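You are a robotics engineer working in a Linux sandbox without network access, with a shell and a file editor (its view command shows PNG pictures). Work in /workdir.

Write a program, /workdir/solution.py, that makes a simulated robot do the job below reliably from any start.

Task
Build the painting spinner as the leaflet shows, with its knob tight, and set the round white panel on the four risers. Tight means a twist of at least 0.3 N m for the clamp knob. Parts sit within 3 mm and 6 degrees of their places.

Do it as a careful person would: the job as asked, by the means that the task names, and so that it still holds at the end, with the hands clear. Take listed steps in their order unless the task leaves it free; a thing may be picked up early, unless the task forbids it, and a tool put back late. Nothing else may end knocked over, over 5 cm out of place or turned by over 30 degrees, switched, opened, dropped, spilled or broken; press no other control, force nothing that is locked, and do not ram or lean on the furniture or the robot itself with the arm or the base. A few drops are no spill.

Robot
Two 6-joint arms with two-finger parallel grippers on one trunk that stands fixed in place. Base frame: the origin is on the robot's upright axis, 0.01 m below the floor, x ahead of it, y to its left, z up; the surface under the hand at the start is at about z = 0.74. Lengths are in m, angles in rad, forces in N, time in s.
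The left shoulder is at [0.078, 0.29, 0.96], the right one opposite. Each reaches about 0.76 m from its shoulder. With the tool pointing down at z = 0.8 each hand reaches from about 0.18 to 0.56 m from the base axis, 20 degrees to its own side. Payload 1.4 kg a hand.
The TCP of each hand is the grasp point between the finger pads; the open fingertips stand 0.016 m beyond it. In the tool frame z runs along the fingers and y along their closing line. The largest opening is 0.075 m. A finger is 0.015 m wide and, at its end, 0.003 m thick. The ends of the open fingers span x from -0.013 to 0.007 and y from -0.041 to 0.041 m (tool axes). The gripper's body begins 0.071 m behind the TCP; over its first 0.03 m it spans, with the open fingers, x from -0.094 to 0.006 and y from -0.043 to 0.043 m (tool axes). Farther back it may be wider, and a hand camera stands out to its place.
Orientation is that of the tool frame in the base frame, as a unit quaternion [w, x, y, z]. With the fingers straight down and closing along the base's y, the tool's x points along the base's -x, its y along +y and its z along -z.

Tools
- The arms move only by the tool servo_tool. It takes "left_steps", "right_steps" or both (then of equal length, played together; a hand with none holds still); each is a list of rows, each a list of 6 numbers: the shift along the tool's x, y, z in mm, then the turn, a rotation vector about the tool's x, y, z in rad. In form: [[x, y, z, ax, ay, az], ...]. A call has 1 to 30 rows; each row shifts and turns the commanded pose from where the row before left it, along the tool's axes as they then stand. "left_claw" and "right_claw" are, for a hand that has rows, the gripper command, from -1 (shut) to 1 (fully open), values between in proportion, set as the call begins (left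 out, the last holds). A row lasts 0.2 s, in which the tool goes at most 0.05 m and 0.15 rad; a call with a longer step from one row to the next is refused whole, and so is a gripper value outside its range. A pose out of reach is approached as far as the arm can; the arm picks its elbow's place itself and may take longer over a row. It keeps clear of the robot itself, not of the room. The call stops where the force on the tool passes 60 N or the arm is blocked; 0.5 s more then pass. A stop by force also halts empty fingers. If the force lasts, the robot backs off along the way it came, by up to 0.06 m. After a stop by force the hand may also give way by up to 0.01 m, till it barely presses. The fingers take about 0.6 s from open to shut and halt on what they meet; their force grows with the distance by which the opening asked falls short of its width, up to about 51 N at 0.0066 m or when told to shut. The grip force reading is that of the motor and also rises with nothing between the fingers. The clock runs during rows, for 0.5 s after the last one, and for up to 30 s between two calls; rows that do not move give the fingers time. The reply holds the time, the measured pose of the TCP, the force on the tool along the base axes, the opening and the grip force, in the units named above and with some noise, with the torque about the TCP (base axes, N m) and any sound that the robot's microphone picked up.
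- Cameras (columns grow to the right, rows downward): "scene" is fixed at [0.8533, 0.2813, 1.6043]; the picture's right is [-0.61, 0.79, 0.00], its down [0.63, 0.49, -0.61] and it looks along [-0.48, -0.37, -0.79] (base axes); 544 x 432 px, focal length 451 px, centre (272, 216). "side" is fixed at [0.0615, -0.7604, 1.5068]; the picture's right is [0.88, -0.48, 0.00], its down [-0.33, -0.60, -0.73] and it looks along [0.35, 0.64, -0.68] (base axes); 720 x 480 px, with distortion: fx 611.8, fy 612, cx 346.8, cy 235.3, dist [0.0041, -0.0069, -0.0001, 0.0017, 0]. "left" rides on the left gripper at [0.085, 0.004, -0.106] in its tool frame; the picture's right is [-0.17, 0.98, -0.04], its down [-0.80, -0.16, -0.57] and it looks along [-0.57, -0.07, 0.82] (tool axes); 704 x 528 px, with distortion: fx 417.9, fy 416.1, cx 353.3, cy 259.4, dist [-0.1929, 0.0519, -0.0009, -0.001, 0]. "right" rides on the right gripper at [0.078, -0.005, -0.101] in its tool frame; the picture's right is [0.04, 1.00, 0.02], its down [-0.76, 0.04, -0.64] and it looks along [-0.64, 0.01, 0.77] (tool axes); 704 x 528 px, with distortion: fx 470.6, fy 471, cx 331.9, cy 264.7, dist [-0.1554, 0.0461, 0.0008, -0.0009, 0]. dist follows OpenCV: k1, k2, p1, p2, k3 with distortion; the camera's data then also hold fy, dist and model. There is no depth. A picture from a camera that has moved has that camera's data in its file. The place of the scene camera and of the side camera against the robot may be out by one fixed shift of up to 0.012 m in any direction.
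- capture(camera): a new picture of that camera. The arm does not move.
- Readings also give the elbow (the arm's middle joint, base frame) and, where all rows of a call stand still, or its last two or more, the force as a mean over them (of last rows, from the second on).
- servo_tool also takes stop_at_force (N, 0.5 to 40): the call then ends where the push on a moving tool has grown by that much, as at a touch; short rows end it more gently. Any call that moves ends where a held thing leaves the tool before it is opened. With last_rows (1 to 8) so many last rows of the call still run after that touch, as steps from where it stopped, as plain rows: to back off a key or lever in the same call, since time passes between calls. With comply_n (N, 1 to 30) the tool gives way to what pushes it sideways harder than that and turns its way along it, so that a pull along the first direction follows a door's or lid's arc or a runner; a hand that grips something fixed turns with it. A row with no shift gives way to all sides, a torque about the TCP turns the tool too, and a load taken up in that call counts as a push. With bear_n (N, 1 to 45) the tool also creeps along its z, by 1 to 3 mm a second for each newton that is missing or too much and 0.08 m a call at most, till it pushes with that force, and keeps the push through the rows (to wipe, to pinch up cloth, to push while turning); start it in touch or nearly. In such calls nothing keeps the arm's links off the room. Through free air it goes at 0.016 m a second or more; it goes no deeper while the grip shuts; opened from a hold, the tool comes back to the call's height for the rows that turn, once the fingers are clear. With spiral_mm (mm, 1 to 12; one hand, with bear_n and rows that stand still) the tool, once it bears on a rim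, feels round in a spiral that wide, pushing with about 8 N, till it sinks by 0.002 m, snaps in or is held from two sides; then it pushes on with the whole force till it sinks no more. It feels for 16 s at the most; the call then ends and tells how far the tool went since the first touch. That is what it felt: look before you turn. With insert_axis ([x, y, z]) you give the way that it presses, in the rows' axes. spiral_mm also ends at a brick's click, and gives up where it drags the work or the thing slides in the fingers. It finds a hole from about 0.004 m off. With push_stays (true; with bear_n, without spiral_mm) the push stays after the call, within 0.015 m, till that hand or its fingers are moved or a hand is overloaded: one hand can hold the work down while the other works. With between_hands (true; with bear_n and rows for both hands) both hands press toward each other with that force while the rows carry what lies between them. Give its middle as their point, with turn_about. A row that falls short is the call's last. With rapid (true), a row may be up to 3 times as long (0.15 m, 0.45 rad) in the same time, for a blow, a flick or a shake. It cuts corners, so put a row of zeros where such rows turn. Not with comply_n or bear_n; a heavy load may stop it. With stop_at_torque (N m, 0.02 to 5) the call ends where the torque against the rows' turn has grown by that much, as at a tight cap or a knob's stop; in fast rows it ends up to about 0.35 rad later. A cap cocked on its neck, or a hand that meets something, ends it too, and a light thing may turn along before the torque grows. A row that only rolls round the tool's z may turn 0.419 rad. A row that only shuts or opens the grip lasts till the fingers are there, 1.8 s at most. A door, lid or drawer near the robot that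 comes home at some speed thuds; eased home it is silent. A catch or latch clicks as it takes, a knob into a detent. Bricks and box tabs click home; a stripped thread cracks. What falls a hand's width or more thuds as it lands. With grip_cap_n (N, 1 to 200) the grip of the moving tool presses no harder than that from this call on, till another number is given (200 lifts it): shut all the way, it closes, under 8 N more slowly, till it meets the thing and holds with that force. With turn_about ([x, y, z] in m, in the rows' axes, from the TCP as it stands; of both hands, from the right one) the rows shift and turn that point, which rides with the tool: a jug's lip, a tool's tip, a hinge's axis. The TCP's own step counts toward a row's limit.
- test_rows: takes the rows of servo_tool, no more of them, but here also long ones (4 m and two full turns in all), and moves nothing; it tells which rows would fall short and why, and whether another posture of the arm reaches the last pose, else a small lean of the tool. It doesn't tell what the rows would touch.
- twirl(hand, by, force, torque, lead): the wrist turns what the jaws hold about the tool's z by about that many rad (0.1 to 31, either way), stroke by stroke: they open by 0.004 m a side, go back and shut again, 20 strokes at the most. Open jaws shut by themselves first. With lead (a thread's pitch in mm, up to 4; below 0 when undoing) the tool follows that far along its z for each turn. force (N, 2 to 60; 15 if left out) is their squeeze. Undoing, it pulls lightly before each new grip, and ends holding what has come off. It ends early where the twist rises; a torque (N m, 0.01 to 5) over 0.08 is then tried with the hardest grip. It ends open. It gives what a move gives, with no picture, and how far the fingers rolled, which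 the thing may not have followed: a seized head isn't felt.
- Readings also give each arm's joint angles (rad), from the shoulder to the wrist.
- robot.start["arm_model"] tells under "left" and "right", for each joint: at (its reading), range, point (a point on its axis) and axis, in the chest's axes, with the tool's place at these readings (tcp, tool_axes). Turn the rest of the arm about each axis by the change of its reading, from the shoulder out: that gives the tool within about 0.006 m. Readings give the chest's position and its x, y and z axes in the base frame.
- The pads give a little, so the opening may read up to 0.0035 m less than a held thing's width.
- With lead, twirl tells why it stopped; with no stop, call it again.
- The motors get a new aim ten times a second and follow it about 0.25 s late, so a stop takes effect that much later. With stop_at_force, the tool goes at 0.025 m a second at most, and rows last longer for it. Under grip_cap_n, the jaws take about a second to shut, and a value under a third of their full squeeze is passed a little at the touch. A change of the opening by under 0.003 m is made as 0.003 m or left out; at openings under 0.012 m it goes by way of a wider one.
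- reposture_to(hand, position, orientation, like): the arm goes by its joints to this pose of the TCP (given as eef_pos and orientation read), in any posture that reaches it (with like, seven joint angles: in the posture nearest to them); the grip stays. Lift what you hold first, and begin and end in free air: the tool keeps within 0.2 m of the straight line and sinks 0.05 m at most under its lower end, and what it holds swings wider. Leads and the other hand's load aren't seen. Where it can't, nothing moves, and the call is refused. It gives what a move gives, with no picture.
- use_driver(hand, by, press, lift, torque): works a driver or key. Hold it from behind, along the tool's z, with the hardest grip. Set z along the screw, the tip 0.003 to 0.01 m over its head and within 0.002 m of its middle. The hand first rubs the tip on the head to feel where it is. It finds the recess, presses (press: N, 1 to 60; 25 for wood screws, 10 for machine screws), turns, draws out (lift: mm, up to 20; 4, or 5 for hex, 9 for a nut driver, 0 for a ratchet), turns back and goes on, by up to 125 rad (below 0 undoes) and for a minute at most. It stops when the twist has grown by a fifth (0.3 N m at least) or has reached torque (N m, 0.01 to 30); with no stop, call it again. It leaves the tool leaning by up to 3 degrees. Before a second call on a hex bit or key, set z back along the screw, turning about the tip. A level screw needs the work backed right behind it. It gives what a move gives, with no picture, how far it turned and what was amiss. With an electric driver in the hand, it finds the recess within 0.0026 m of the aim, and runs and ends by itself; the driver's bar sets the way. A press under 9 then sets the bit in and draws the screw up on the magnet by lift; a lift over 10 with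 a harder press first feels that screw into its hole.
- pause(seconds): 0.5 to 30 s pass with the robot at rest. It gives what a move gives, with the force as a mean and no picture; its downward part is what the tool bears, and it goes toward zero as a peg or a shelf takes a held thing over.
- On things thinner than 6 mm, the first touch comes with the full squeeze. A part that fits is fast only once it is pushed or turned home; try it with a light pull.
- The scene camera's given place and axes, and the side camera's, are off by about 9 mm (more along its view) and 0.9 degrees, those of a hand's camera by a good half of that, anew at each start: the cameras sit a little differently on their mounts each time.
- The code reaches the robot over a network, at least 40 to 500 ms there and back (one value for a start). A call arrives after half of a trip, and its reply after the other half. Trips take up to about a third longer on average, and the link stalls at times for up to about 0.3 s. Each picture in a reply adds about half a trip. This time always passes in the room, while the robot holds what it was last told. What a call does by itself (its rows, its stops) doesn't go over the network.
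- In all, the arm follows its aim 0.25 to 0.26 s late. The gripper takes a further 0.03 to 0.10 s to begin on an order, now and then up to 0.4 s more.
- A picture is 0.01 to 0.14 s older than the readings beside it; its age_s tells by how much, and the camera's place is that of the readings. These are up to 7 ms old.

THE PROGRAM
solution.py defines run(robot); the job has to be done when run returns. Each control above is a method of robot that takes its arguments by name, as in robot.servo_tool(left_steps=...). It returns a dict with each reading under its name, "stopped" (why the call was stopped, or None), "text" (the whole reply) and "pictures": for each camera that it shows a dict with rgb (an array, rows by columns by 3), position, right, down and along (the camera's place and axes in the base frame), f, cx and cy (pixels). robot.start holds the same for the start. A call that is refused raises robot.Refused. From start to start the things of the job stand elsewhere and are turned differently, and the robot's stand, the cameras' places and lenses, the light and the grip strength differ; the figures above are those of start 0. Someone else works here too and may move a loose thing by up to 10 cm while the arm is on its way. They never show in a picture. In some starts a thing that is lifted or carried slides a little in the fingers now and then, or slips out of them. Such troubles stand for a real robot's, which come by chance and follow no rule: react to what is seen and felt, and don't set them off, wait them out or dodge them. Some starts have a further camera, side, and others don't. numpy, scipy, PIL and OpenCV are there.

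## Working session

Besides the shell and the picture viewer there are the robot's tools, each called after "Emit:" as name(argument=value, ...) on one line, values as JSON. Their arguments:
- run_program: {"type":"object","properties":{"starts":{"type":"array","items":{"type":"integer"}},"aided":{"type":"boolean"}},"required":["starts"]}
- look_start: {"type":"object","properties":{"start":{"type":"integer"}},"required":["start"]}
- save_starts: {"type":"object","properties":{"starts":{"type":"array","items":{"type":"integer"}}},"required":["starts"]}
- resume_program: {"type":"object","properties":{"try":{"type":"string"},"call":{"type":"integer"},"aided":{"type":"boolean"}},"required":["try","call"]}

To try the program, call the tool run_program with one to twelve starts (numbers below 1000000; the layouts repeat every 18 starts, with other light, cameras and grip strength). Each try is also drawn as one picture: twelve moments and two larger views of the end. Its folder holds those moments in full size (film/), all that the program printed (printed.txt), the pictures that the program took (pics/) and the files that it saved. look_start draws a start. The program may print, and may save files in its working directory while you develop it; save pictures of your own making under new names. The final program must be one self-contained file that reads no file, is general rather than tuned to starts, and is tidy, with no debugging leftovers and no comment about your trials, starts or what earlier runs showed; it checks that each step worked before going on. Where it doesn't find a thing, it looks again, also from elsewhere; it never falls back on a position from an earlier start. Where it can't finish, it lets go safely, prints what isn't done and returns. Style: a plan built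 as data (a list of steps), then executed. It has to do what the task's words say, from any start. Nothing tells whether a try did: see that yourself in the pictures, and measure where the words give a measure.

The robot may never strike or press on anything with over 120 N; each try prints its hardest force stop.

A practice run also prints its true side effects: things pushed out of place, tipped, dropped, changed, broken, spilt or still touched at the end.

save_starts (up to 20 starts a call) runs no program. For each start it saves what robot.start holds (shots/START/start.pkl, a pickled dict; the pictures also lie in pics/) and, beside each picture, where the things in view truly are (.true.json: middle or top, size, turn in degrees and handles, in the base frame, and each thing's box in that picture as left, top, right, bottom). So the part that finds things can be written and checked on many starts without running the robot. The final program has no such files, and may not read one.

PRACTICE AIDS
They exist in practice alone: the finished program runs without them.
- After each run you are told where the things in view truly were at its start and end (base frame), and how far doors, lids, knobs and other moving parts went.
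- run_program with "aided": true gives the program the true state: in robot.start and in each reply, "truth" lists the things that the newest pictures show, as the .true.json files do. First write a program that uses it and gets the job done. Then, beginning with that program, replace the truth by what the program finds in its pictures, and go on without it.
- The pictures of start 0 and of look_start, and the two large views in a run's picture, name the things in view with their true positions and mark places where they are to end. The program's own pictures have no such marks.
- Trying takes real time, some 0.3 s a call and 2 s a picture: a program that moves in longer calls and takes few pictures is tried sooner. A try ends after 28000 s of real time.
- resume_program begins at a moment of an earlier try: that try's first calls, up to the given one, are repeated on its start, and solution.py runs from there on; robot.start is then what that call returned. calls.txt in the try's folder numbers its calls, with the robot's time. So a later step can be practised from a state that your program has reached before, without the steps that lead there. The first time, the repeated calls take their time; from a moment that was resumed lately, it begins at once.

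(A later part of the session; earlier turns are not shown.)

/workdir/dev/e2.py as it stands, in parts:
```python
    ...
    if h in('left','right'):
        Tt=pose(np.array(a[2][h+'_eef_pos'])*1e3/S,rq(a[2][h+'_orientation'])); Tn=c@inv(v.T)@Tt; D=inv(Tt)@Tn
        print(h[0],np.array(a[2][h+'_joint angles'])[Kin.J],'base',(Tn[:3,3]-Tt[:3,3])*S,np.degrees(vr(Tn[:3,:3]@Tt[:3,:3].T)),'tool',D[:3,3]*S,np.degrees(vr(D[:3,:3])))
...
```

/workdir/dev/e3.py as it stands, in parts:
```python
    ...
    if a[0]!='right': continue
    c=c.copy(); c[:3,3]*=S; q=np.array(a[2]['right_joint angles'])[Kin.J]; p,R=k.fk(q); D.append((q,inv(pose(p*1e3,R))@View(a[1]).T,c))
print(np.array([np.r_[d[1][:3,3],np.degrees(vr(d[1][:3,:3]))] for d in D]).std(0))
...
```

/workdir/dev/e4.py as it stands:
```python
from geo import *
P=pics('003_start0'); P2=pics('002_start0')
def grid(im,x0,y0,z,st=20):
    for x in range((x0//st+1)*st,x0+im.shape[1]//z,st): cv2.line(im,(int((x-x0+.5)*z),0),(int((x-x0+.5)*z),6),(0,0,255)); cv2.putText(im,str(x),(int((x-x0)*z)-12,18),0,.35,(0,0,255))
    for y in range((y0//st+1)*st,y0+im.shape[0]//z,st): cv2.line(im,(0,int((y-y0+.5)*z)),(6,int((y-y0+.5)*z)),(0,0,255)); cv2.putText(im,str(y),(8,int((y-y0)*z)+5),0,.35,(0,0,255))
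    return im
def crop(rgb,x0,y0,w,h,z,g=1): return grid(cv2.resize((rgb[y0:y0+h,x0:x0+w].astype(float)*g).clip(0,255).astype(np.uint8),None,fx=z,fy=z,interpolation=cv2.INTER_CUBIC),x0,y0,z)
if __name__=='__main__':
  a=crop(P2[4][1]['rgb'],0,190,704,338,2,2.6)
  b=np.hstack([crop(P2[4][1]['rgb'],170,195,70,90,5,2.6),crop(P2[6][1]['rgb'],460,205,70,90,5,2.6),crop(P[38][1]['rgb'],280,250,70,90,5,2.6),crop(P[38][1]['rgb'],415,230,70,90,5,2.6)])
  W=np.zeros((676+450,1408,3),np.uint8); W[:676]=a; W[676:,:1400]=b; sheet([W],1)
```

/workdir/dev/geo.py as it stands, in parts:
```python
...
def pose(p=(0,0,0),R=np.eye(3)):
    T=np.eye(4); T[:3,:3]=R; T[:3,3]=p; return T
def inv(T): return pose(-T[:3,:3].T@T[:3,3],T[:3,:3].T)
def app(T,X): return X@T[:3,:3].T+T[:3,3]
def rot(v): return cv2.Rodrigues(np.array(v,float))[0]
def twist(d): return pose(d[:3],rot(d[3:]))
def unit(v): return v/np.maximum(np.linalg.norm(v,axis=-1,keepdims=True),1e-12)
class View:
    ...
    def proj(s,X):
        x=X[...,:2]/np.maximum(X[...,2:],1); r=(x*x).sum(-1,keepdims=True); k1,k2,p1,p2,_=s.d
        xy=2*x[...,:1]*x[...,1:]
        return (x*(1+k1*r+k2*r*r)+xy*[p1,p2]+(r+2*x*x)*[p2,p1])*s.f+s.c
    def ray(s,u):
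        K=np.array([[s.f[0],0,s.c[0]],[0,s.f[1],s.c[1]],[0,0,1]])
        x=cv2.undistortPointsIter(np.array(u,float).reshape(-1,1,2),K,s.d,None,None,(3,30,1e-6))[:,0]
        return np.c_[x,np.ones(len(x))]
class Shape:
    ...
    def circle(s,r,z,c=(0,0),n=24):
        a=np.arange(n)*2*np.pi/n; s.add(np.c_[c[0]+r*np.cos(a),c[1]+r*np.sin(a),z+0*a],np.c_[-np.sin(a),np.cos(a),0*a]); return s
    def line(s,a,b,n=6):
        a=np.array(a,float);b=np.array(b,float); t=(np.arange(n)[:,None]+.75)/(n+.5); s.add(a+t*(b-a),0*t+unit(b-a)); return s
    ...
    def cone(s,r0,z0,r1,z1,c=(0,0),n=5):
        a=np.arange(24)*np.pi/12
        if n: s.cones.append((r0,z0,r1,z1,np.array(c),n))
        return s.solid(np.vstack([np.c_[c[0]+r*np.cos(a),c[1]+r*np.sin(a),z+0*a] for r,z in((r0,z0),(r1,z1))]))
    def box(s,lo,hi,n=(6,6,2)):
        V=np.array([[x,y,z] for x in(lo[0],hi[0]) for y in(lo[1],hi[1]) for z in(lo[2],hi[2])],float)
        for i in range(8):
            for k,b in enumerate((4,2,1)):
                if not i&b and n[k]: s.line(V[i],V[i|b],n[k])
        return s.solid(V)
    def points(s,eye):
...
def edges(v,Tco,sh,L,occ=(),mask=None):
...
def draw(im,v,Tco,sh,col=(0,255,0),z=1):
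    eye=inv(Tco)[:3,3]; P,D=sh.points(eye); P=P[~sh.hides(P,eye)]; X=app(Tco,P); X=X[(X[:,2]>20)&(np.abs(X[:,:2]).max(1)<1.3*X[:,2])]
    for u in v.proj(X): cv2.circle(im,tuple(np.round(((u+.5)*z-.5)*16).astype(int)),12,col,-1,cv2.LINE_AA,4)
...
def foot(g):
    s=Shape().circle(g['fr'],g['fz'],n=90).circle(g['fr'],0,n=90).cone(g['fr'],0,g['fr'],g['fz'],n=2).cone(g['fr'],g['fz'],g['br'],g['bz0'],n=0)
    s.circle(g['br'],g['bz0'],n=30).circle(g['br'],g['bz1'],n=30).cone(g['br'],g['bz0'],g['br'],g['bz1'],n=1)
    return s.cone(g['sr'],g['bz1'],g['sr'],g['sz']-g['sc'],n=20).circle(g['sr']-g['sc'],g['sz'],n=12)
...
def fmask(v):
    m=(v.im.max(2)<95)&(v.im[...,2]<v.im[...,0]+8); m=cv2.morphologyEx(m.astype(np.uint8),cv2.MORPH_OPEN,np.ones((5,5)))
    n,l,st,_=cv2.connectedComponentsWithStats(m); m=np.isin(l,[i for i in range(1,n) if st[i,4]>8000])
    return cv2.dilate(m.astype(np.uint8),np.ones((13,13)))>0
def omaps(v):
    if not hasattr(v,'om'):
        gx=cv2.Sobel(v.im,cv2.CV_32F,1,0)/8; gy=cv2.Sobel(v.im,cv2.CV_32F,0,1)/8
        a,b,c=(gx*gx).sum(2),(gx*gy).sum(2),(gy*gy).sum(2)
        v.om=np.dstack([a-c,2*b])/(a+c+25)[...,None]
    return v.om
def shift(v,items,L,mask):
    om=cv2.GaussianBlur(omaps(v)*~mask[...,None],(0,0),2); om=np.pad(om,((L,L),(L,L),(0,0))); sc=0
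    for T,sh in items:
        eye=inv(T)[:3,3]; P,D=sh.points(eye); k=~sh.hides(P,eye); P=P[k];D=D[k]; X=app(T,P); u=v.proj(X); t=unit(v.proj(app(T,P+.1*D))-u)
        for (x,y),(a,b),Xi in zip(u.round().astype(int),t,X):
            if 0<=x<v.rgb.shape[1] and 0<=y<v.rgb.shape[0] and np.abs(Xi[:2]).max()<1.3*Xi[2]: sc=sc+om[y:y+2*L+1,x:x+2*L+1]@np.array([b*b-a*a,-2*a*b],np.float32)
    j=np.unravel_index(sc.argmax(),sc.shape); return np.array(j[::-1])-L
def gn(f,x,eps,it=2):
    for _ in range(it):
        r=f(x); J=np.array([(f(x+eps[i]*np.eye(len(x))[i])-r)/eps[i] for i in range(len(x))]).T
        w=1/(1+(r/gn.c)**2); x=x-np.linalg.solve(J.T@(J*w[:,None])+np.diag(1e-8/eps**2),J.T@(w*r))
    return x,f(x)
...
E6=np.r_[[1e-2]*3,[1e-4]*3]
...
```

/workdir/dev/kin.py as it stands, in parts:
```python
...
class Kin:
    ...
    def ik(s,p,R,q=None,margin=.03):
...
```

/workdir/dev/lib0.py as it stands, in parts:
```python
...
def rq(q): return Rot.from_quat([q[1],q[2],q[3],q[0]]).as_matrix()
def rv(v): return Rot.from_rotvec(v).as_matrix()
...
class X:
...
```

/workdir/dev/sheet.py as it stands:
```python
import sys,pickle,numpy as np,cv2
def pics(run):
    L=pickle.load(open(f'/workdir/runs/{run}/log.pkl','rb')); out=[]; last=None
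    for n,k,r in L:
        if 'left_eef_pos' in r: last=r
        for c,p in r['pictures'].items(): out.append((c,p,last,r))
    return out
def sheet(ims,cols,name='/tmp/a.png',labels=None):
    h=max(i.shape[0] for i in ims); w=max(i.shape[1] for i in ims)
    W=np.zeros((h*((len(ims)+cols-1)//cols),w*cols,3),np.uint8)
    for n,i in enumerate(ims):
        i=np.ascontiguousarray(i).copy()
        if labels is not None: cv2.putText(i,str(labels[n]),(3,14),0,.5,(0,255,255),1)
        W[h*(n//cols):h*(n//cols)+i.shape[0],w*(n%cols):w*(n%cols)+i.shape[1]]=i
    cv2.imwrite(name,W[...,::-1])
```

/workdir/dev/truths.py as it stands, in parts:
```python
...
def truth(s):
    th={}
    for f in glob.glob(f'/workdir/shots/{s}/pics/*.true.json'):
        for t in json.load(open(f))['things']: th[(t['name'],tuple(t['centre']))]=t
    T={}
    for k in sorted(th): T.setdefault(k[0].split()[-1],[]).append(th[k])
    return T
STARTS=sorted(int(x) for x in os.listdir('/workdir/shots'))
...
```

View /tmp/a.png

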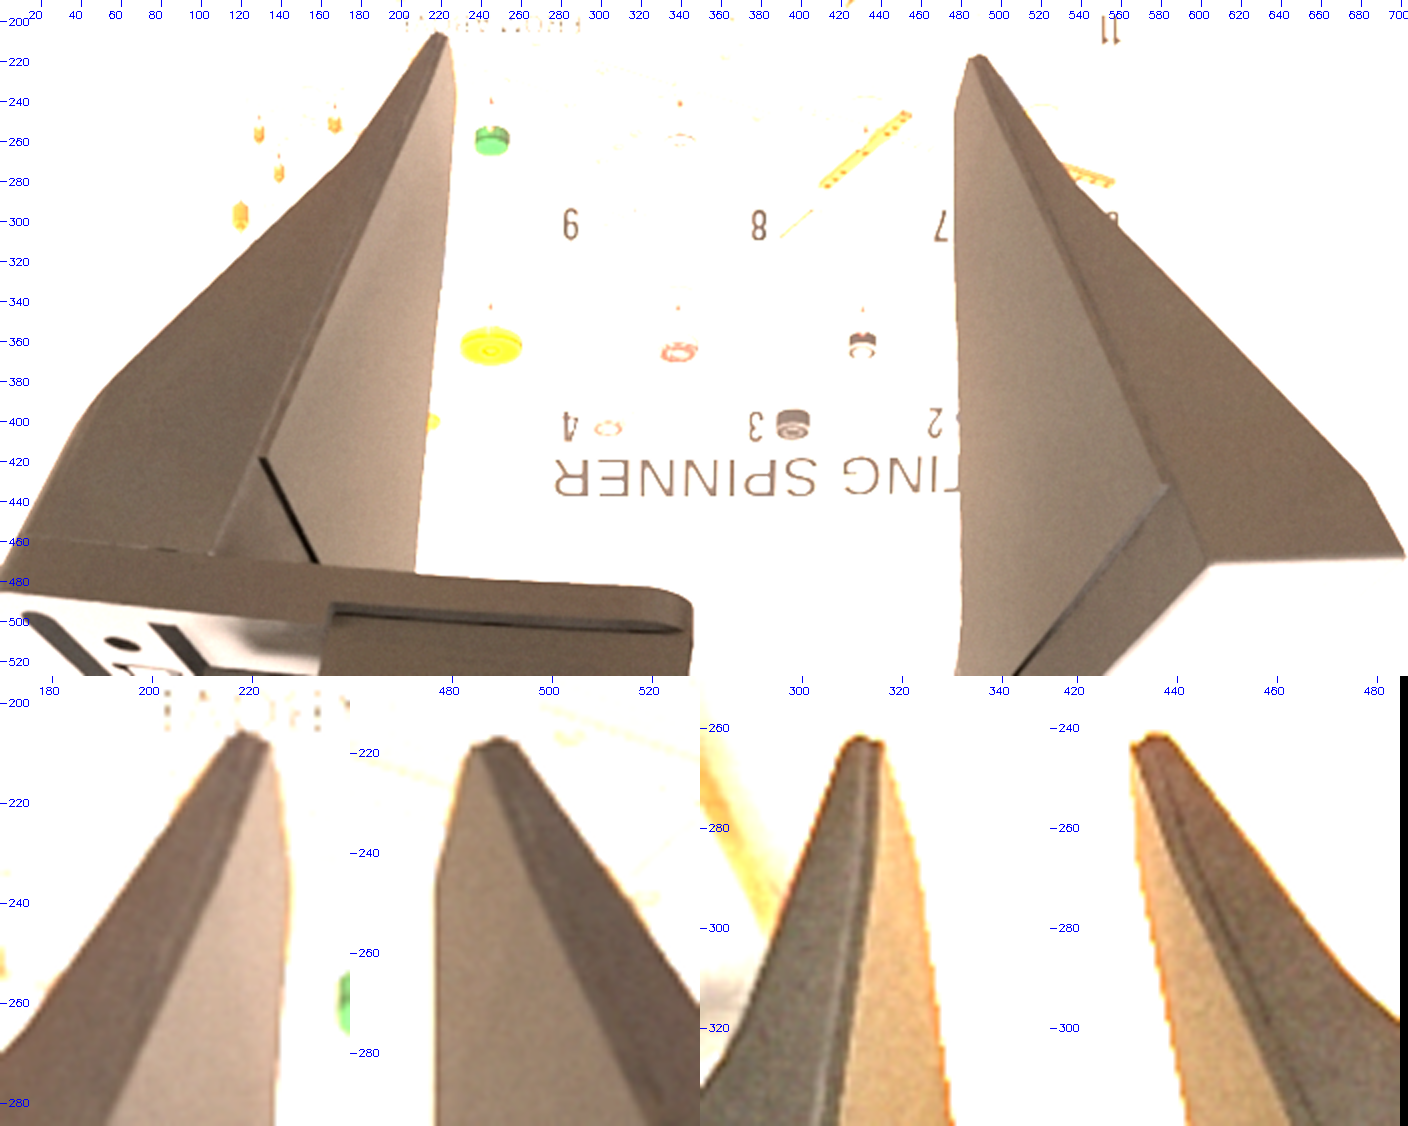

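```bash
cd /workdir/dev; cat > e5.py <<'E'
from geo import *
from truths import STARTS
P=pics('003_start0'); P2=pics('002_start0')
def tool(r,h): return pose(np.array(r[h+'_eef_pos'])*1e3,rq(r[h+'_orientation']))
v=View(P2[4][1]); M=inv(tool(P2[4][2],'right'))@v.T@twist(np.r_[-1.74,-6.15,0,np.radians([-.38,-.21,-.07])])
def tri(a,b):
    ra,rb=v.ray([a,b])@M[:3,:3].T; o=M[:3,3]; m=np.array([1,-1,1])
    t=np.linalg.lstsq(np.c_[ra*m,-rb],o-o*m,rcond=None)[0]; return (o+ra*t[0])*m,o+rb*t[1]
pts=[((207,470),(480,480)),((227.5,234),(477,245)),((223,208),(484,219)),((215,207),(493,218)),((172,268),(536,279)),((60,376),(645,390)),((131,418),(583,432))]
V0=np.array([np.mean(tri(*p),0) for p in pts]); print(V0)
D=[]
for s in STARTS:
    d=pickle.load(open(f'../shots/{s}/start.pkl','rb'))
    for h in('left','right'):
        v=View(d['pictures'][h]); vs=[(v,d[h+'_width']*1e3)]
        if s==0: vs+=[(View(a[1]),a[2][h+'_width']*1e3) for a in P[35:41]+P[8:10]+P2[4:6] if a[0]==h]
        D.append([s,h,inv(tool(d,h))@v.T,vs,np.zeros(6)])
V=V0-[0,37.45,0]; V[[0,1,2,6],1]=0
def shape(V,w):
    s=Shape()
    for sg in(-1,1):
        W=(V+[0,w/2,0])*[1,sg,1]
        for a,b,n in[(0,1,20),(1,2,5),(2,3,3),(3,4,10),(4,5,14),(2,6,12)]: s.line(W[a],W[b],n)
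    return s
SG=np.r_[[3]*3,[.006]*3]
for d in D:
    v,w=d[3][0]; best=[]; om=cv2.GaussianBlur(omaps(v)*(cv2.erode(v.im.max(2),np.ones((5,5)))<90)[...,None],(0,0),2); sh=shape(V,w)
    g=np.stack(np.meshgrid(*[np.arange(-10,10.1,1)]*3),-1).reshape(-1,3); T=inv(d[2]); X=app(T,sh.P); t=unit(v.proj(app(T,sh.P+.1*sh.D))-v.proj(X))
    u=v.proj(X[None]-g[:,None]).astype(np.float32); o=cv2.remap(om,u[...,0],u[...,1],cv2.INTER_LINEAR); sc=(o*np.c_[t[:,1]**2-t[:,0]**2,-2*t[:,0]*t[:,1]]).sum((1,2)); d[4][:3]=g[sc.argmax()]
for L in(5,4,3,2,2,2,2):
    Hs=np.zeros((21,21)); bs=np.zeros(21); keep=[]; allr=[]
    for d in D:
        cor=[edges(v,inv(d[2]@twist(d[4])),shape(V,w),L) for v,w in d[3]]
        def res(x):
            T=inv(d[2]@twist(x[:6]))
            return np.concatenate([((v.proj(app(T,shape(V+x[6:].reshape(7,3),w).P[i]))-u)*n).sum(1)*ww/.4 for (v,w),(i,u,n,ww) in zip(d[3],cor)]+[x[:6]/SG])
        x=np.r_[d[4],np.zeros(21)]; eps=np.r_[E6,[.01]*21]; r=res(x); J=np.array([(res(x+eps[i]*np.eye(27)[i])-r)/eps[i] for i in range(27)]).T
        w=1/(1+(r*.4/(L/3))**2); w[-6:]=1; H=J.T@(J*w[:,None]); b=J.T@(w*r); Hi=np.linalg.inv(H[:6,:6]); allr.append(np.median(np.abs(r))*.4)
        Hs+=H[6:,6:]-H[6:,:6]@Hi@H[:6,6:]; bs+=b[6:]-H[6:,:6]@Hi@b[:6]; keep.append((Hi,H[:6,6:],b[:6]))
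    pr=np.full((7,3),.1); pr[[0,1,2,6],1]=1e8; pr[[0,5],2]=1
    dv=-np.linalg.solve(Hs+np.diag(pr.ravel()),bs); V=V+dv.reshape(7,3)
    for d,(Hi,Hc,b) in zip(D,keep): d[4]=d[4]-Hi@(b+Hc@dv)
    print(L,np.mean(allr),np.max(allr))
print(V); X=np.array([d[4] for d in D])*np.r_[1,1,1,[57.3]*3]; print(X[:2],X.mean(0),X.std(0),np.abs(X).max(0)); print(np.sqrt(np.diag(keep[0][0]))*np.r_[1,1,1,[57.3]*3],np.sqrt(np.diag(keep[5][0]))*np.r_[1,1,1,[57.3]*3])
v=View(P2[4][1]); M=D[1][2]@twist(D[1][4])
for u,ax,val in[((43,393),0,4),((682,430),0,4),((702,467),0,4),((604,470),1,37.45),((106,466),1,-37.45),((345,490),0,6),((320,482),0,6),((0,470),0,4)]:
    r=v.ray([u])[0]@M[:3,:3].T; print(u,M[:3,3]+r*(val-M[ax,3])/r[ax])
E
time python3 e5.py
```

```text
[[-63.04  43.94 -29.71]
 [-16.16  43.62  33.08]
 [ -8.27  45.28  37.6 ]
 [ -5.48  46.97  34.12]
 [ -5.87  52.78   3.4 ]
 [ -2.95  66.66 -37.7 ]
 [ -1.34  46.06 -48.38]]
5 0.389026559104687 0.829968058212692
4 0.19818516226451618 0.4838334661926973
3 0.14338851723984203 0.3631618216560713
2 0.09771630467570391 0.3001837473545618
2 0.09025208862500222 0.2751010948829066
2 0.08573859451950086 0.23489096607177512
2 0.08350023305809393 0.22822792766772576
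[[-61.25   0.   -29.83]
 [-18.08   0.    29.75]
 [ -8.53  -0.    35.46]
 [ -4.83   9.12  30.5 ]
 [ -4.42  14.37  -0.78]
 [ -4.23  29.62 -37.72]
 [ -1.66  -0.   -48.4 ]]
[[-3.35 -2.09  5.2  -0.36  0.61 -0.18]
 [-3.52 -4.9  -1.59 -0.5   0.29 -0.13]] [ 1.15 -0.13 -0.07  0.   -0.02  0.  ] [4.06 3.76 6.44 0.42 0.4  0.32] [11.96  9.73 12.54  1.1   1.35  1.23]
[0.2  0.1  0.11 0.04 0.07 0.03] [0.41 0.19 0.23 0.08 0.13 0.06]
(43, 393) [  4.   -63.82 -50.41]
(682, 430) [  4.    63.88 -54.31]
(702, 467) [  4.    63.83 -62.19]
(604, 470) [ 12.65  37.45 -66.27]
(106, 466) [ 21.37 -37.45 -71.83]
(345, 490) [  6.    -4.34 -66.45]
(320, 482) [  6.    -8.46 -65.22]
(0, 470) [  4.   -64.46 -66.69]
real	0m16.220s
user	0m15.209s
sys	0m1.429s
```

```bash
cd /workdir/dev; python3 - <<'E'
s=open('e5.py').read()
s=s.replace("V0=np.array([np.mean(tri(*p),0) for p in pts]); print(V0)","""V0=[]
for i,p in enumerate(pts):
    ra,rb=v.ray(p)@M[:3,:3].T; o=M[:3,3]; t=74.9/(rb[1]-ra[1]) if i in(0,1,2,6) else (V0[2][0]-o[0])/((ra[0]+rb[0])/2)
    c=o+t*(ra+rb)/2; V0.append([c[0],t*(rb[1]-ra[1])/2,c[2]])
V0=np.array(V0); print(V0)""").replace("for L in(5,4,3,2,2,2,2):","for L in(6,5,5,4,3,2,2,2,2):")
open('e5.py','w').write(s)
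E
python3 e5.py
```

```text
[[-41.66  37.45 -39.58]
 [ -2.3   37.45  14.75]
 [  7.31  37.45  14.4 ]
 [  7.31  40.09  14.98]
 [  7.31  44.84 -11.62]
 [  7.31  58.56 -44.83]
 [ 14.18  37.45 -57.38]]
6 0.890199498644465 1.81520444700391
5 0.29036133692141614 0.5180644872027661
5 0.23888132853979904 0.4332356894778827
4 0.2241106438400955 0.4055621720361184
3 0.2039104589060089 0.363402037396919
2 0.17709459491262267 0.29806555307127164
2 0.15333954179817752 0.27672185862931287
2 0.14639500282172485 0.23752746613131906
2 0.1430624234705428 0.2544086651849114
[[-43.96   0.   -38.95]
 [ -8.24   0.    14.57]
 [  4.82  -0.    15.86]
 [  6.09   2.51  15.47]
 [  8.81   5.75 -15.24]
 [ 11.35  15.38 -44.94]
 [ 12.29   0.   -59.48]]
[[-2.6  -1.46  7.97 -0.05  0.36  0.03]
 [-0.28 -4.98  0.77 -0.31 -0.48 -0.07]] [0.45 0.   0.04 0.04 0.05 0.04] [2.59 2.9  5.98 0.45 0.52 0.39] [ 6.17  9.14 13.69  1.16  1.4   1.1 ]
[0.08 0.07 0.04 0.03 0.03 0.02] [0.17 0.14 0.08 0.06 0.06 0.04]
(43, 393) [  4.   -61.29 -49.25]
(682, 430) [  4.    64.19 -52.58]
(702, 467) [  4.    64.19 -60.29]
(604, 470) [ 14.41  37.45 -65.37]
(106, 466) [ 15.47 -37.45 -67.82]
(345, 490) [  6.    -2.21 -64.85]
(320, 482) [  6.    -6.27 -63.66]
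(0, 470) [  4.   -61.75 -65.4 ]
```

```bash
cd /workdir/dev; cat > e6.py <<'E'
from e4 import *
def cr(p,x,y,w=140,h=140,z=3): return cv2.resize(p[1]['rgb'][::-1,::-1][y:y+h,x:x+w],(420,420),interpolation=cv2.INTER_CUBIC)
sheet([cr(P[12],265,225,180,180),cr(P[15],255,235,180,180),cr(P[26],0,160,85,85),cr(P[5],290,260,105,105),cr(P[9],265,240,160,160),cr(P[18],285,268,100,100),cr(P[21],280,270,105,105),cr(P2[4],0,452,70,70),cr(P[26],325,185,150,150)],3)
E
python3 e6.py
```

```text
(no output)
```

View /tmp/a.png

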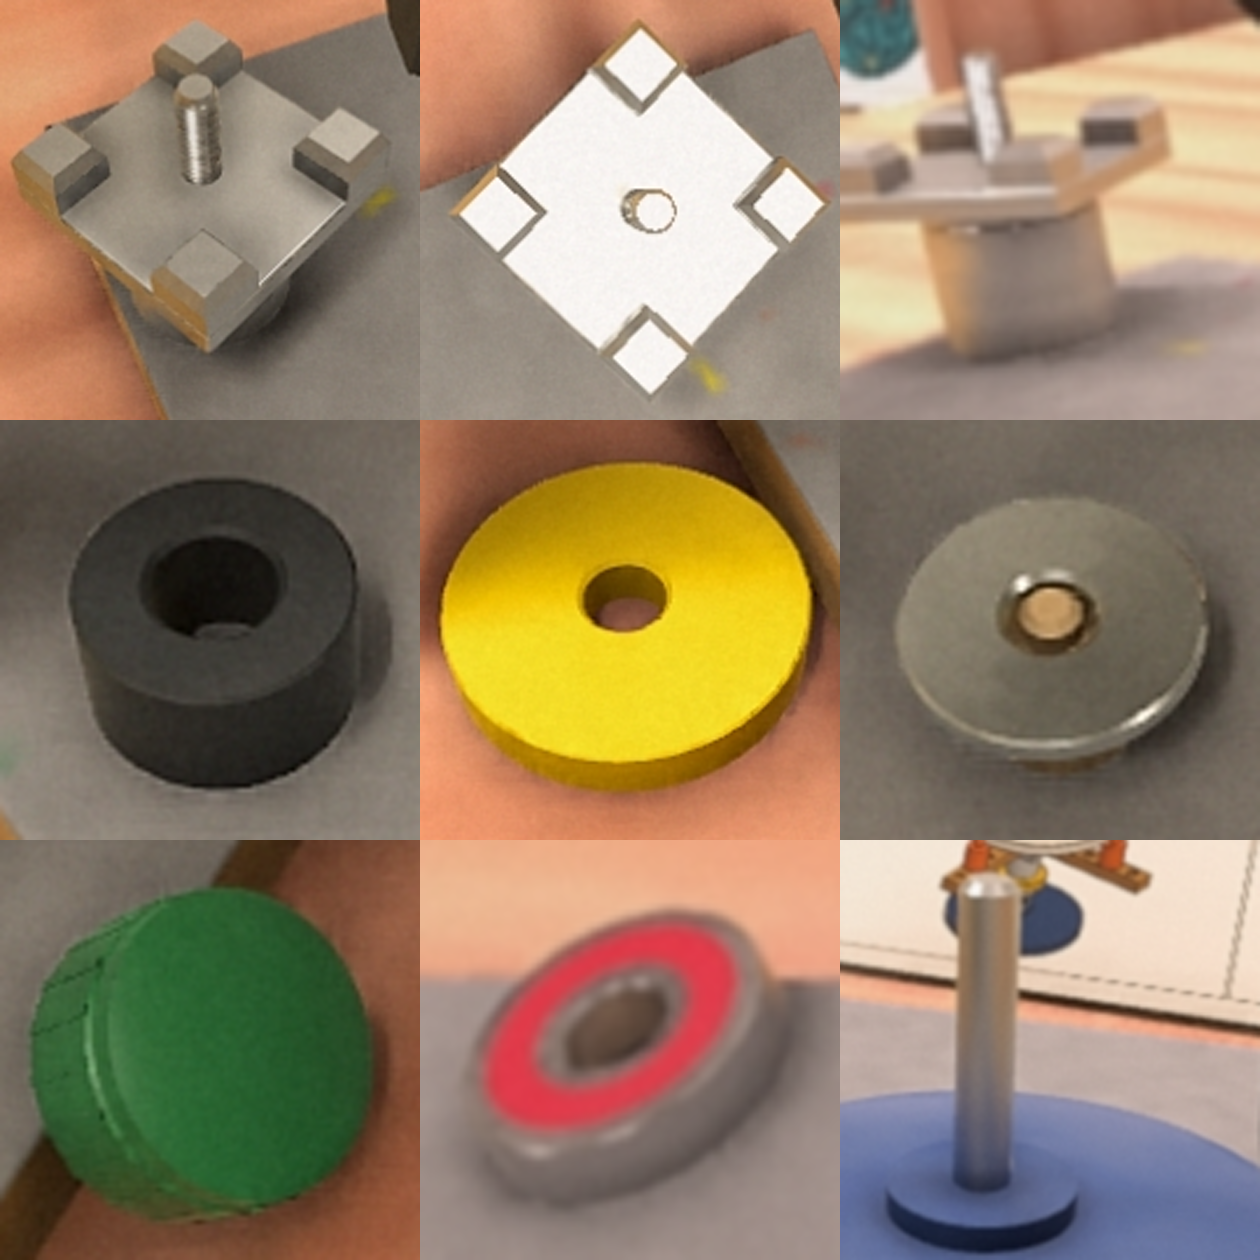

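```bash
cd /workdir/dev; cat > e7.py <<'E'
from geo import *
from truths import truth
P=pics('003_start0'); P2=pics('002_start0'); T=truth(0); S=.9453
def ring(g): return Shape().circle(g['R']-g['c'],g['h'],n=60).circle(g['R'],g['b'],n=60).cone(g['R'],0,g['R'],g['h']-.3,n=6).circle(g['r'],g['h']-.8,n=30)
def knob(g): return Shape().circle(g['R']-g['c'],g['h'],n=60).circle(g['R'],g['b'],n=60).circle(g['R'],g['h1'],n=60).cone(g['R'],0,g['R'],g['h1'],n=6).cone(g['R'],g['h1'],g['R']-g['c'],g['h'],n=0)
def bear(g): return Shape().circle(g['R'],g['h']-g['b'],n=60).circle(g['R'],g['b'],n=60).cone(g['R'],0,g['R'],g['h']-g['b'],n=6).circle(g['r'],g['h']-.8,n=30).circle(g['r1'],g['h'],n=30).circle(g['r2'],g['h'],n=40)
def hub(g):
    a=g['a'];b=g['b']; s=Shape().box((-a,-a,g['z0']),(a,a,g['z1']),(16,16,2)).cone(g['R'],0,g['R'],g['z0'],n=10).circle(g['R'],0,n=40).cone(g['r'],g['z1'],g['r'],g['h']-1,n=10).circle(g['r1'],g['h'],n=12).circle(g['r'],g['z1'],n=12)
    for sx in(-1,1):
        for sy in(-1,1):
            x=sorted([sx*a,sx*b]);y=sorted([sy*a,sy*b]); c=g['c']; s.box((x[0],y[0],g['z1']),(x[1],y[1],g['z2']),(4,4,2)).box((x[0]+c,y[0]+c,g['z2']-1),(x[1]-c,y[1]-c,g['z3']),(4,4,0))
    return s
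def ft(g): return foot(dict(G,**g))
J=[('collar',ring,dict(R=14,h=16,c=.3,b=.3,r=6.5),['R','h'],[P[i] for i in(4,5,6,7)]),('shield',ring,dict(R=28,h=10,c=.3,b=.3,r=6.5),['R','h'],[P[i] for i in(8,9,10)]),
('washer',ring,dict(R=15,h=3,c=.3,b=.3,r=4.5),['R','h'],[P[i] for i in(17,18,19,30)]),('knob',knob,dict(R=16,h=17,c=1.5,b=.3,h1=14),['R','h'],[P[i] for i in(20,21,22,23)]),
('bearing',bear,dict(R=19,h=12,b=.5,r=6.5,r1=9.5,r2=16),['R','h'],[P2[4],P[2],P[39],P[38]]),
('hub',hub,dict(a=26,b=13,z0=31,z1=36,z2=41,z3=43,c=1.8,R=17,r=3.8,r1=3,h=62),['a','h'],[P[i] for i in(11,12,13,14,15,16,26)]),
('foot',ft,dict(fr=75,fz=10,br=20,bz0=17.5,bz1=22,sr=6,sz=88,sc=2),['fr','sz'],[P[i] for i in(24,25,26,27,30,39)])]
ims=[]
for name,f,g,fix,A in J:
    t=T[name][0]; R=rot([0,0,np.radians(t['yaw'])])
    if name=='knob': R=rot([0,0,np.radians(5)])@rot([0,-np.radians(44),0])
    hh=g.get('h',88); To=pose(np.array(t['centre'])*1e3/S,R)@pose([0,0,-hh/2]); V=[];C=[];M=[]
    for a in A:
        v=View(a[1]); h=a[0]; q=a[2][h+'_joint angles'][0]*(1 if h=='right' else -1); p=np.array(a[2][h+'_eef_pos'])*1e3; Z=rot([0,0,q])
        v.T=pose(p+Z@([-3,1,-3] if h=='right' else [3,-5,-5]),rot(Z@np.radians([1,-3.5,-.4] if h=='right' else [-.2,-2.7,0])))@pose(-p)@v.T; v.T[:3,3]/=S; m=fmask(v)
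        d=shift(v,[(inv(v.T)@To,f(g))],20,m)/v.f; V.append(v);M.append(m);C.append(inv(v.T@twist([0,0,0,d[1],-d[0],0]))@To)
    K=[k for k in g if k not in fix]; x=np.zeros(len(K)+6*len(V)); sc=np.r_[1,1,1,[.01]*3]
    un=lambda x:(dict(g,**{k:g[k]+x[i] for i,k in enumerate(K)}),[c@twist(x[len(K)+6*i:][:6]*sc) for i,c in enumerate(C)])
    for L in(4,3,3,2,2,2,1.5,1.5):
        gg,cc=un(x); sh=f(gg); cor=[edges(v,c,sh,L,mask=m) for v,c,m in zip(V,cc,M)]
        def res(x):
            gg,cc=un(x); sh=f(gg)
            return np.concatenate([((v.proj(app(c,sh.points(inv(c)[:3,3])[0][i]))-u)*n).sum(1)*w for v,c,(i,u,n,w) in zip(V,cc,cor)]+[x*np.r_[[3 if L>3 else .2]*len(K),([.03]*3+[.2]*3)*len(V)]])
        gn.c=L/3; x,r=gn(res,x,np.full(len(x),.01),2)
    gg,cc=un(x); print(name,{k:round(float(v),2) for k,v in gg.items()},np.median(np.abs(r)).round(2))
    for i in([1,4,6] if name=='hub' else [0] if name=='bearing' else [2] if name=='foot' else [1]):
        u=V[i].proj(app(cc[i],np.array([[0,0,hh/2]])))[0]; z=2 if name in('hub','shield','foot') and i!=6 else 4
        im=cv2.resize(V[i].rgb,None,fx=z,fy=z,interpolation=cv2.INTER_CUBIC); draw(im,V[i],cc[i],f(gg),z=z); ims.append(cv2.getRectSubPix(im,(340,340),tuple(u*z))[::-1,::-1])
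sheet(ims,5)
E
python3 e7.py
```

```text
collar {'R': 14.0, 'h': 16.0, 'c': -0.08, 'b': 0.88, 'r': 6.5} 0.09
shield {'R': 28.0, 'h': 10.0, 'c': -0.13, 'b': 0.38, 'r': 6.5} 0.09
washer {'R': 15.0, 'h': 3.0, 'c': -0.0, 'b': 2.99, 'r': 4.5} 0.11
knob {'R': 16.0, 'h': 17.0, 'c': 0.53, 'b': 2.48, 'h1': 15.2} 0.16
bearing {'R': 19.0, 'h': 12.0, 'b': -0.18, 'r': 6.5, 'r1': 8.74, 'r2': 18.65} 0.21
hub {'a': 26.0, 'b': 12.78, 'z0': 31.21, 'z1': 37.53, 'z2': 43.43, 'z3': 46.86, 'c': 1.64, 'R': 15.72, 'r': 3.93, 'r1': 3.0, 'h': 62.0} 0.18
foot {'fr': 75.0, 'fz': 10.11, 'br': 19.94, 'bz0': 17.32, 'bz1': 23.08, 'sr': 5.86, 'sz': 88.0, 'sc': 1.59} 0.11
```

View /tmp/a.png

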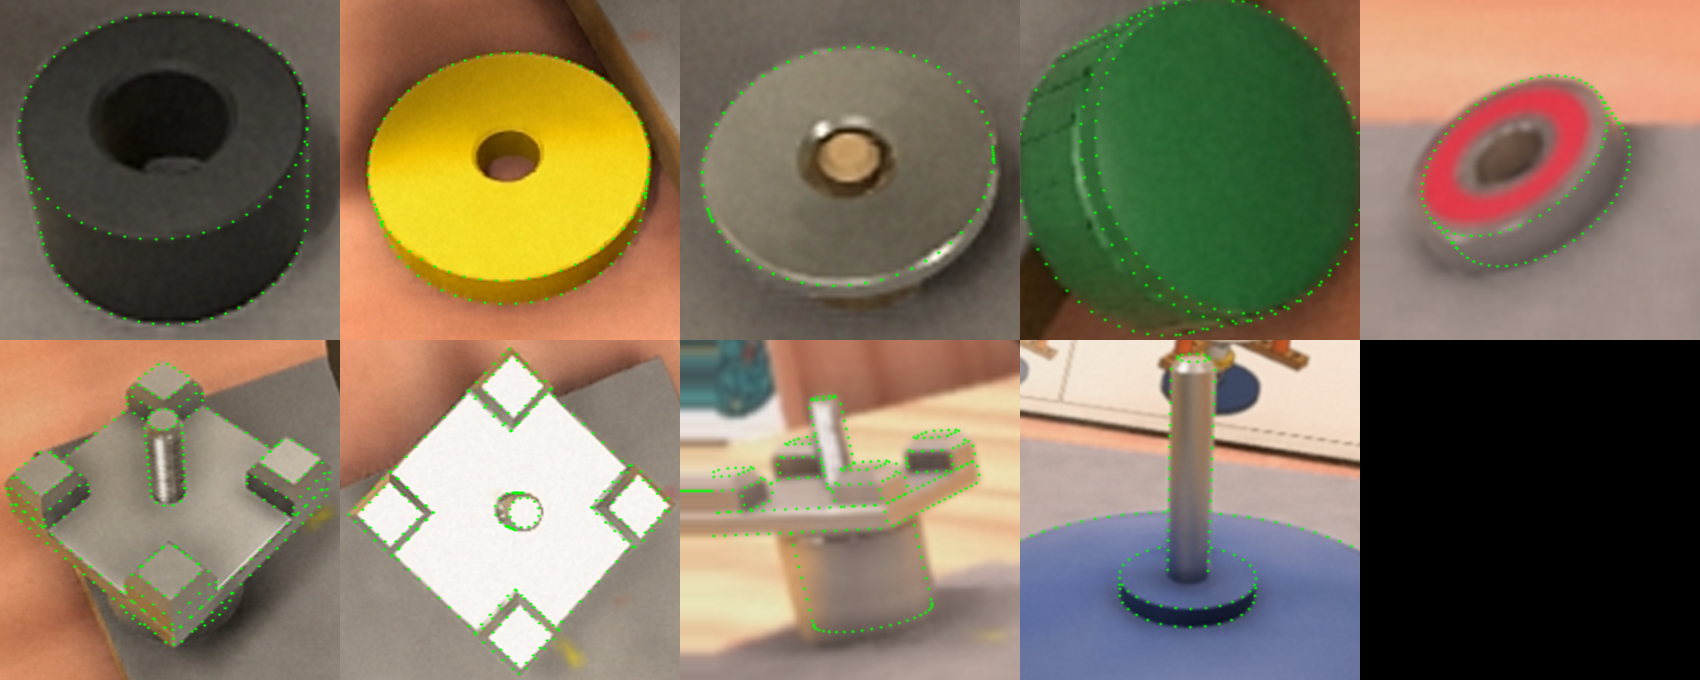

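```bash
cd /workdir/dev; cat > e8.py <<'E'
from geo import *
import sys
L=pickle.load(open(f'../runs/{sys.argv[1]}/log.pkl','rb')); st=L[0][2]
for h in('left','right'):
    k=Kin(st,h); p,R=k.p0.copy(),k.R0.copy(); qp=k.at
    for n,kw,r in L[1:]:
        if n!='servo_tool' or h+'_steps' not in kw: continue
        for row in kw[h+'_steps']: p=p+R@np.array(row[:3])/1e3; R=R@rv(row[3:])
        qm=np.array(r[h+'_joint angles'])[k.J]; qc,e=k.ik(p,R,qm,0)
        print(h[0],'dq',((qc-qp)*1e3).round().astype(int),'lag',((qc-qm)*1e3).round().astype(int),((r[h+'_eef_pos']-p)*1e3).round(1)); qp=qc
E
python3 e8.py 003_start0 | sed 's/  */ /g'
```

```text
l dq [0 0 0 0 0 0] lag [-1 0 0 0 0 -1] [-0.2 -0.3 -0.1]
l dq [-190 -246 644 -484 -6 -529] lag [-3 2 3 -8 -2 -6] [-1.2 -0.2 1.1]
l dq [ 23 365 -54 -311 2 23] lag [ 3 2 3 -10 0 6] [-0.4 1.7 1.2]
l dq [ -17 -292 55 237 -1 -17] lag [16 -9 8 4 -1 12] [ 3.9 3.1 -0.7]
l dq [ 21 927 -850 533 7 22] lag [ 7 2 -6 11 1 8] [ 1.4 1.9 -1.9]
l dq [0 0 0 0 0 0] lag [ 3 0 -3 10 1 8] [ 1.5 1.1 -2. ]
l dq [-285 -690 575 -496 -7 -19] lag [-1 -4 3 -6 -5 -6] [-1.1 0.4 -0.6]
l dq [ 17 331 -132 -199 1 17] lag [ -6 0 6 -14 -4 -1] [-1.2 -1.3 1.6]
l dq [ -13 -263 115 148 -1 -13] lag [-14 -17 13 3 -6 -14] [ 3.2 -4.5 -2.6]
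l dq [0 0 0 0 0 0] lag [-14 -17 13 3 -6 -14] [ 3.2 -4.5 -2.6]
l dq [ 64 367 -795 428 0 4] lag [ 1 7 -20 17 0 -3] [-0.7 0.5 -2.2]
l dq [ 9 223 -161 -62 1 9] lag [ 4 8 -15 4 1 6] [-2. 2.3 -0.2]
l dq [ -6 -164 127 37 -1 -6] lag [ 1 -1 -15 19 0 0] [ 0.2 0.2 -4.1]
l dq [-291 262 -300 299 -495 1236] lag [ 1 -6 16 -10 -8 9] [0.7 2.2 0.3]
l dq [ 3 54 97 -152 -1 4] lag [ 4 2 7 -8 -9 11] [-0.6 3. 1.6]
l dq [ -3 -54 -97 152 1 -4] lag [ 1 -14 18 -8 -8 6] [ 0.4 1.9 -3. ]
l dq [0 0 0 0 0 0] lag [ 1 -14 18 -8 -8 6] [ 0.5 1.9 -3. ]
l dq [0 0 0 0 0 0] lag [ 1 -14 18 -8 -8 6] [ 0.5 1.9 -3. ]
l dq [ 669 -602 829 -488 495 -1242] lag [ 0 -7 7 -6 2 -6] [-0.3 -1.2 -0.4]
l dq [ 14 301 -147 -154 1 14] lag [ -2 8 1 -15 4 -2] [-2.7 -0.2 3.3]
l dq [ -11 -241 127 114 -1 -11] lag [ 1 -4 4 1 3 -4] [ 0.8 -0.6 -0.7]
l dq [0 0 0 0 0 0] lag [ 1 -4 4 1 3 -4] [ 0.8 -0.6 -0.7]
l dq [ 325 -347 451 -104 -1 -10] lag [ 3 -6 5 -3 4 1] [ 0.5 -0.1 -0.7]
l dq [ 19 340 -95 -245 2 19] lag [ 1 5 11 -21 6 -2] [-0.5 -0.4 3.8]
l dq [ -15 -271 86 185 -1 -14] lag [ 3 6 -2 -5 4 -7] [-1.2 0.8 1.1]
l dq [ 17 945 -1040 706 7 18] lag [ 15 728 -798 535 6 14] [-24.1 33.3 64.7]
l dq [-623 -431 -60 79 266 285] lag [ 388 646 -802 260 267 438] [-71.9 85.1 -3.1]
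l dq [0 0 0 0 0 0] lag [ 394 650 -802 260 270 438] [-72. 85.4 -2.7]
l dq [0 0 0 0 0 0] lag [ 390 650 -802 260 270 439] [-72. 84.9 -2.3]
l dq [0 0 0 0 0 0] lag [ 390 650 -802 260 268 439] [-72. 84.9 -2.3]
l dq [0 0 0 0 0 0] lag [ 390 650 -802 260 268 439] [-72. 84.8 -2.3]
r dq [-225 75 157 -231 -5 -569] lag [ 8 5 -5 2 -1 0] [ 0.3 -2.6 0.2]
r dq [ 1 225 -123 -101 0 1] lag [ -1 -10 13 -4 -1 1] [ 1.9 0.8 -0.8]
r dq [ -1 -530 822 -728 -1 -1] lag [ -4 -8 11 -10 0 0] [0.5 1.1 0.3]
r dq [ 268 739 -999 877 588 -1249] lag [ 4 -4 17 -11 7 -1] [1.6 0.7 1.6]
r dq [-183 -191 23 -13 -587 2730] lag [-3 -6 7 -5 -4 1] [ 0.3 0.8 -1.3]
r dq [ 217 214 -517 303 0 -482] lag [ 1 0 9 -9 1 -1] [-0.1 -0.6 1.8]
r dq [ -32 37 72 -109 0 -382] lag [ 1 7 -5 0 1 -5] [-0.2 -0.3 2.2]
r dq [ -44 229 -152 -76 0 -44] lag [ 0 -1 7 -3 1 -6] [0.2 1.2 0.6]
r dq [ -573 -1165 1319 -153 1 -573] lag [ 5 -6 5 1 -6 -1] [ 1.4 -2. -0.3]
r dq [ 1 358 -23 -336 0 1] lag [ 4 -10 13 -5 -6 5] [ 2.9 -2. -0.1]
r dq [-233 -561 667 -555 -278 -518] lag [ -5 -5 2 2 -8 -10] [ 0.3 0. -0.7]
r dq [ 508 743 -1391 1097 278 618] lag [ -8 11 -16 10 4 -3] [-2.3 3.4 -0.4]
r dq [0 0 0 0 0 0] lag [-10 8 -18 10 -1 -3] [-2.7 3.1 -1.7]
r dq [0 0 0 0 0 0] lag [ -8 8 -16 10 1 -5] [-2.3 2.3 -1.6]
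r dq [0 0 0 0 0 0] lag [ -8 8 -18 10 1 -5] [-2.4 2.5 -1.6]
r dq [0 0 0 0 0 0] lag [ -8 8 -18 10 1 -5] [-2.5 2.6 -1.6]
```

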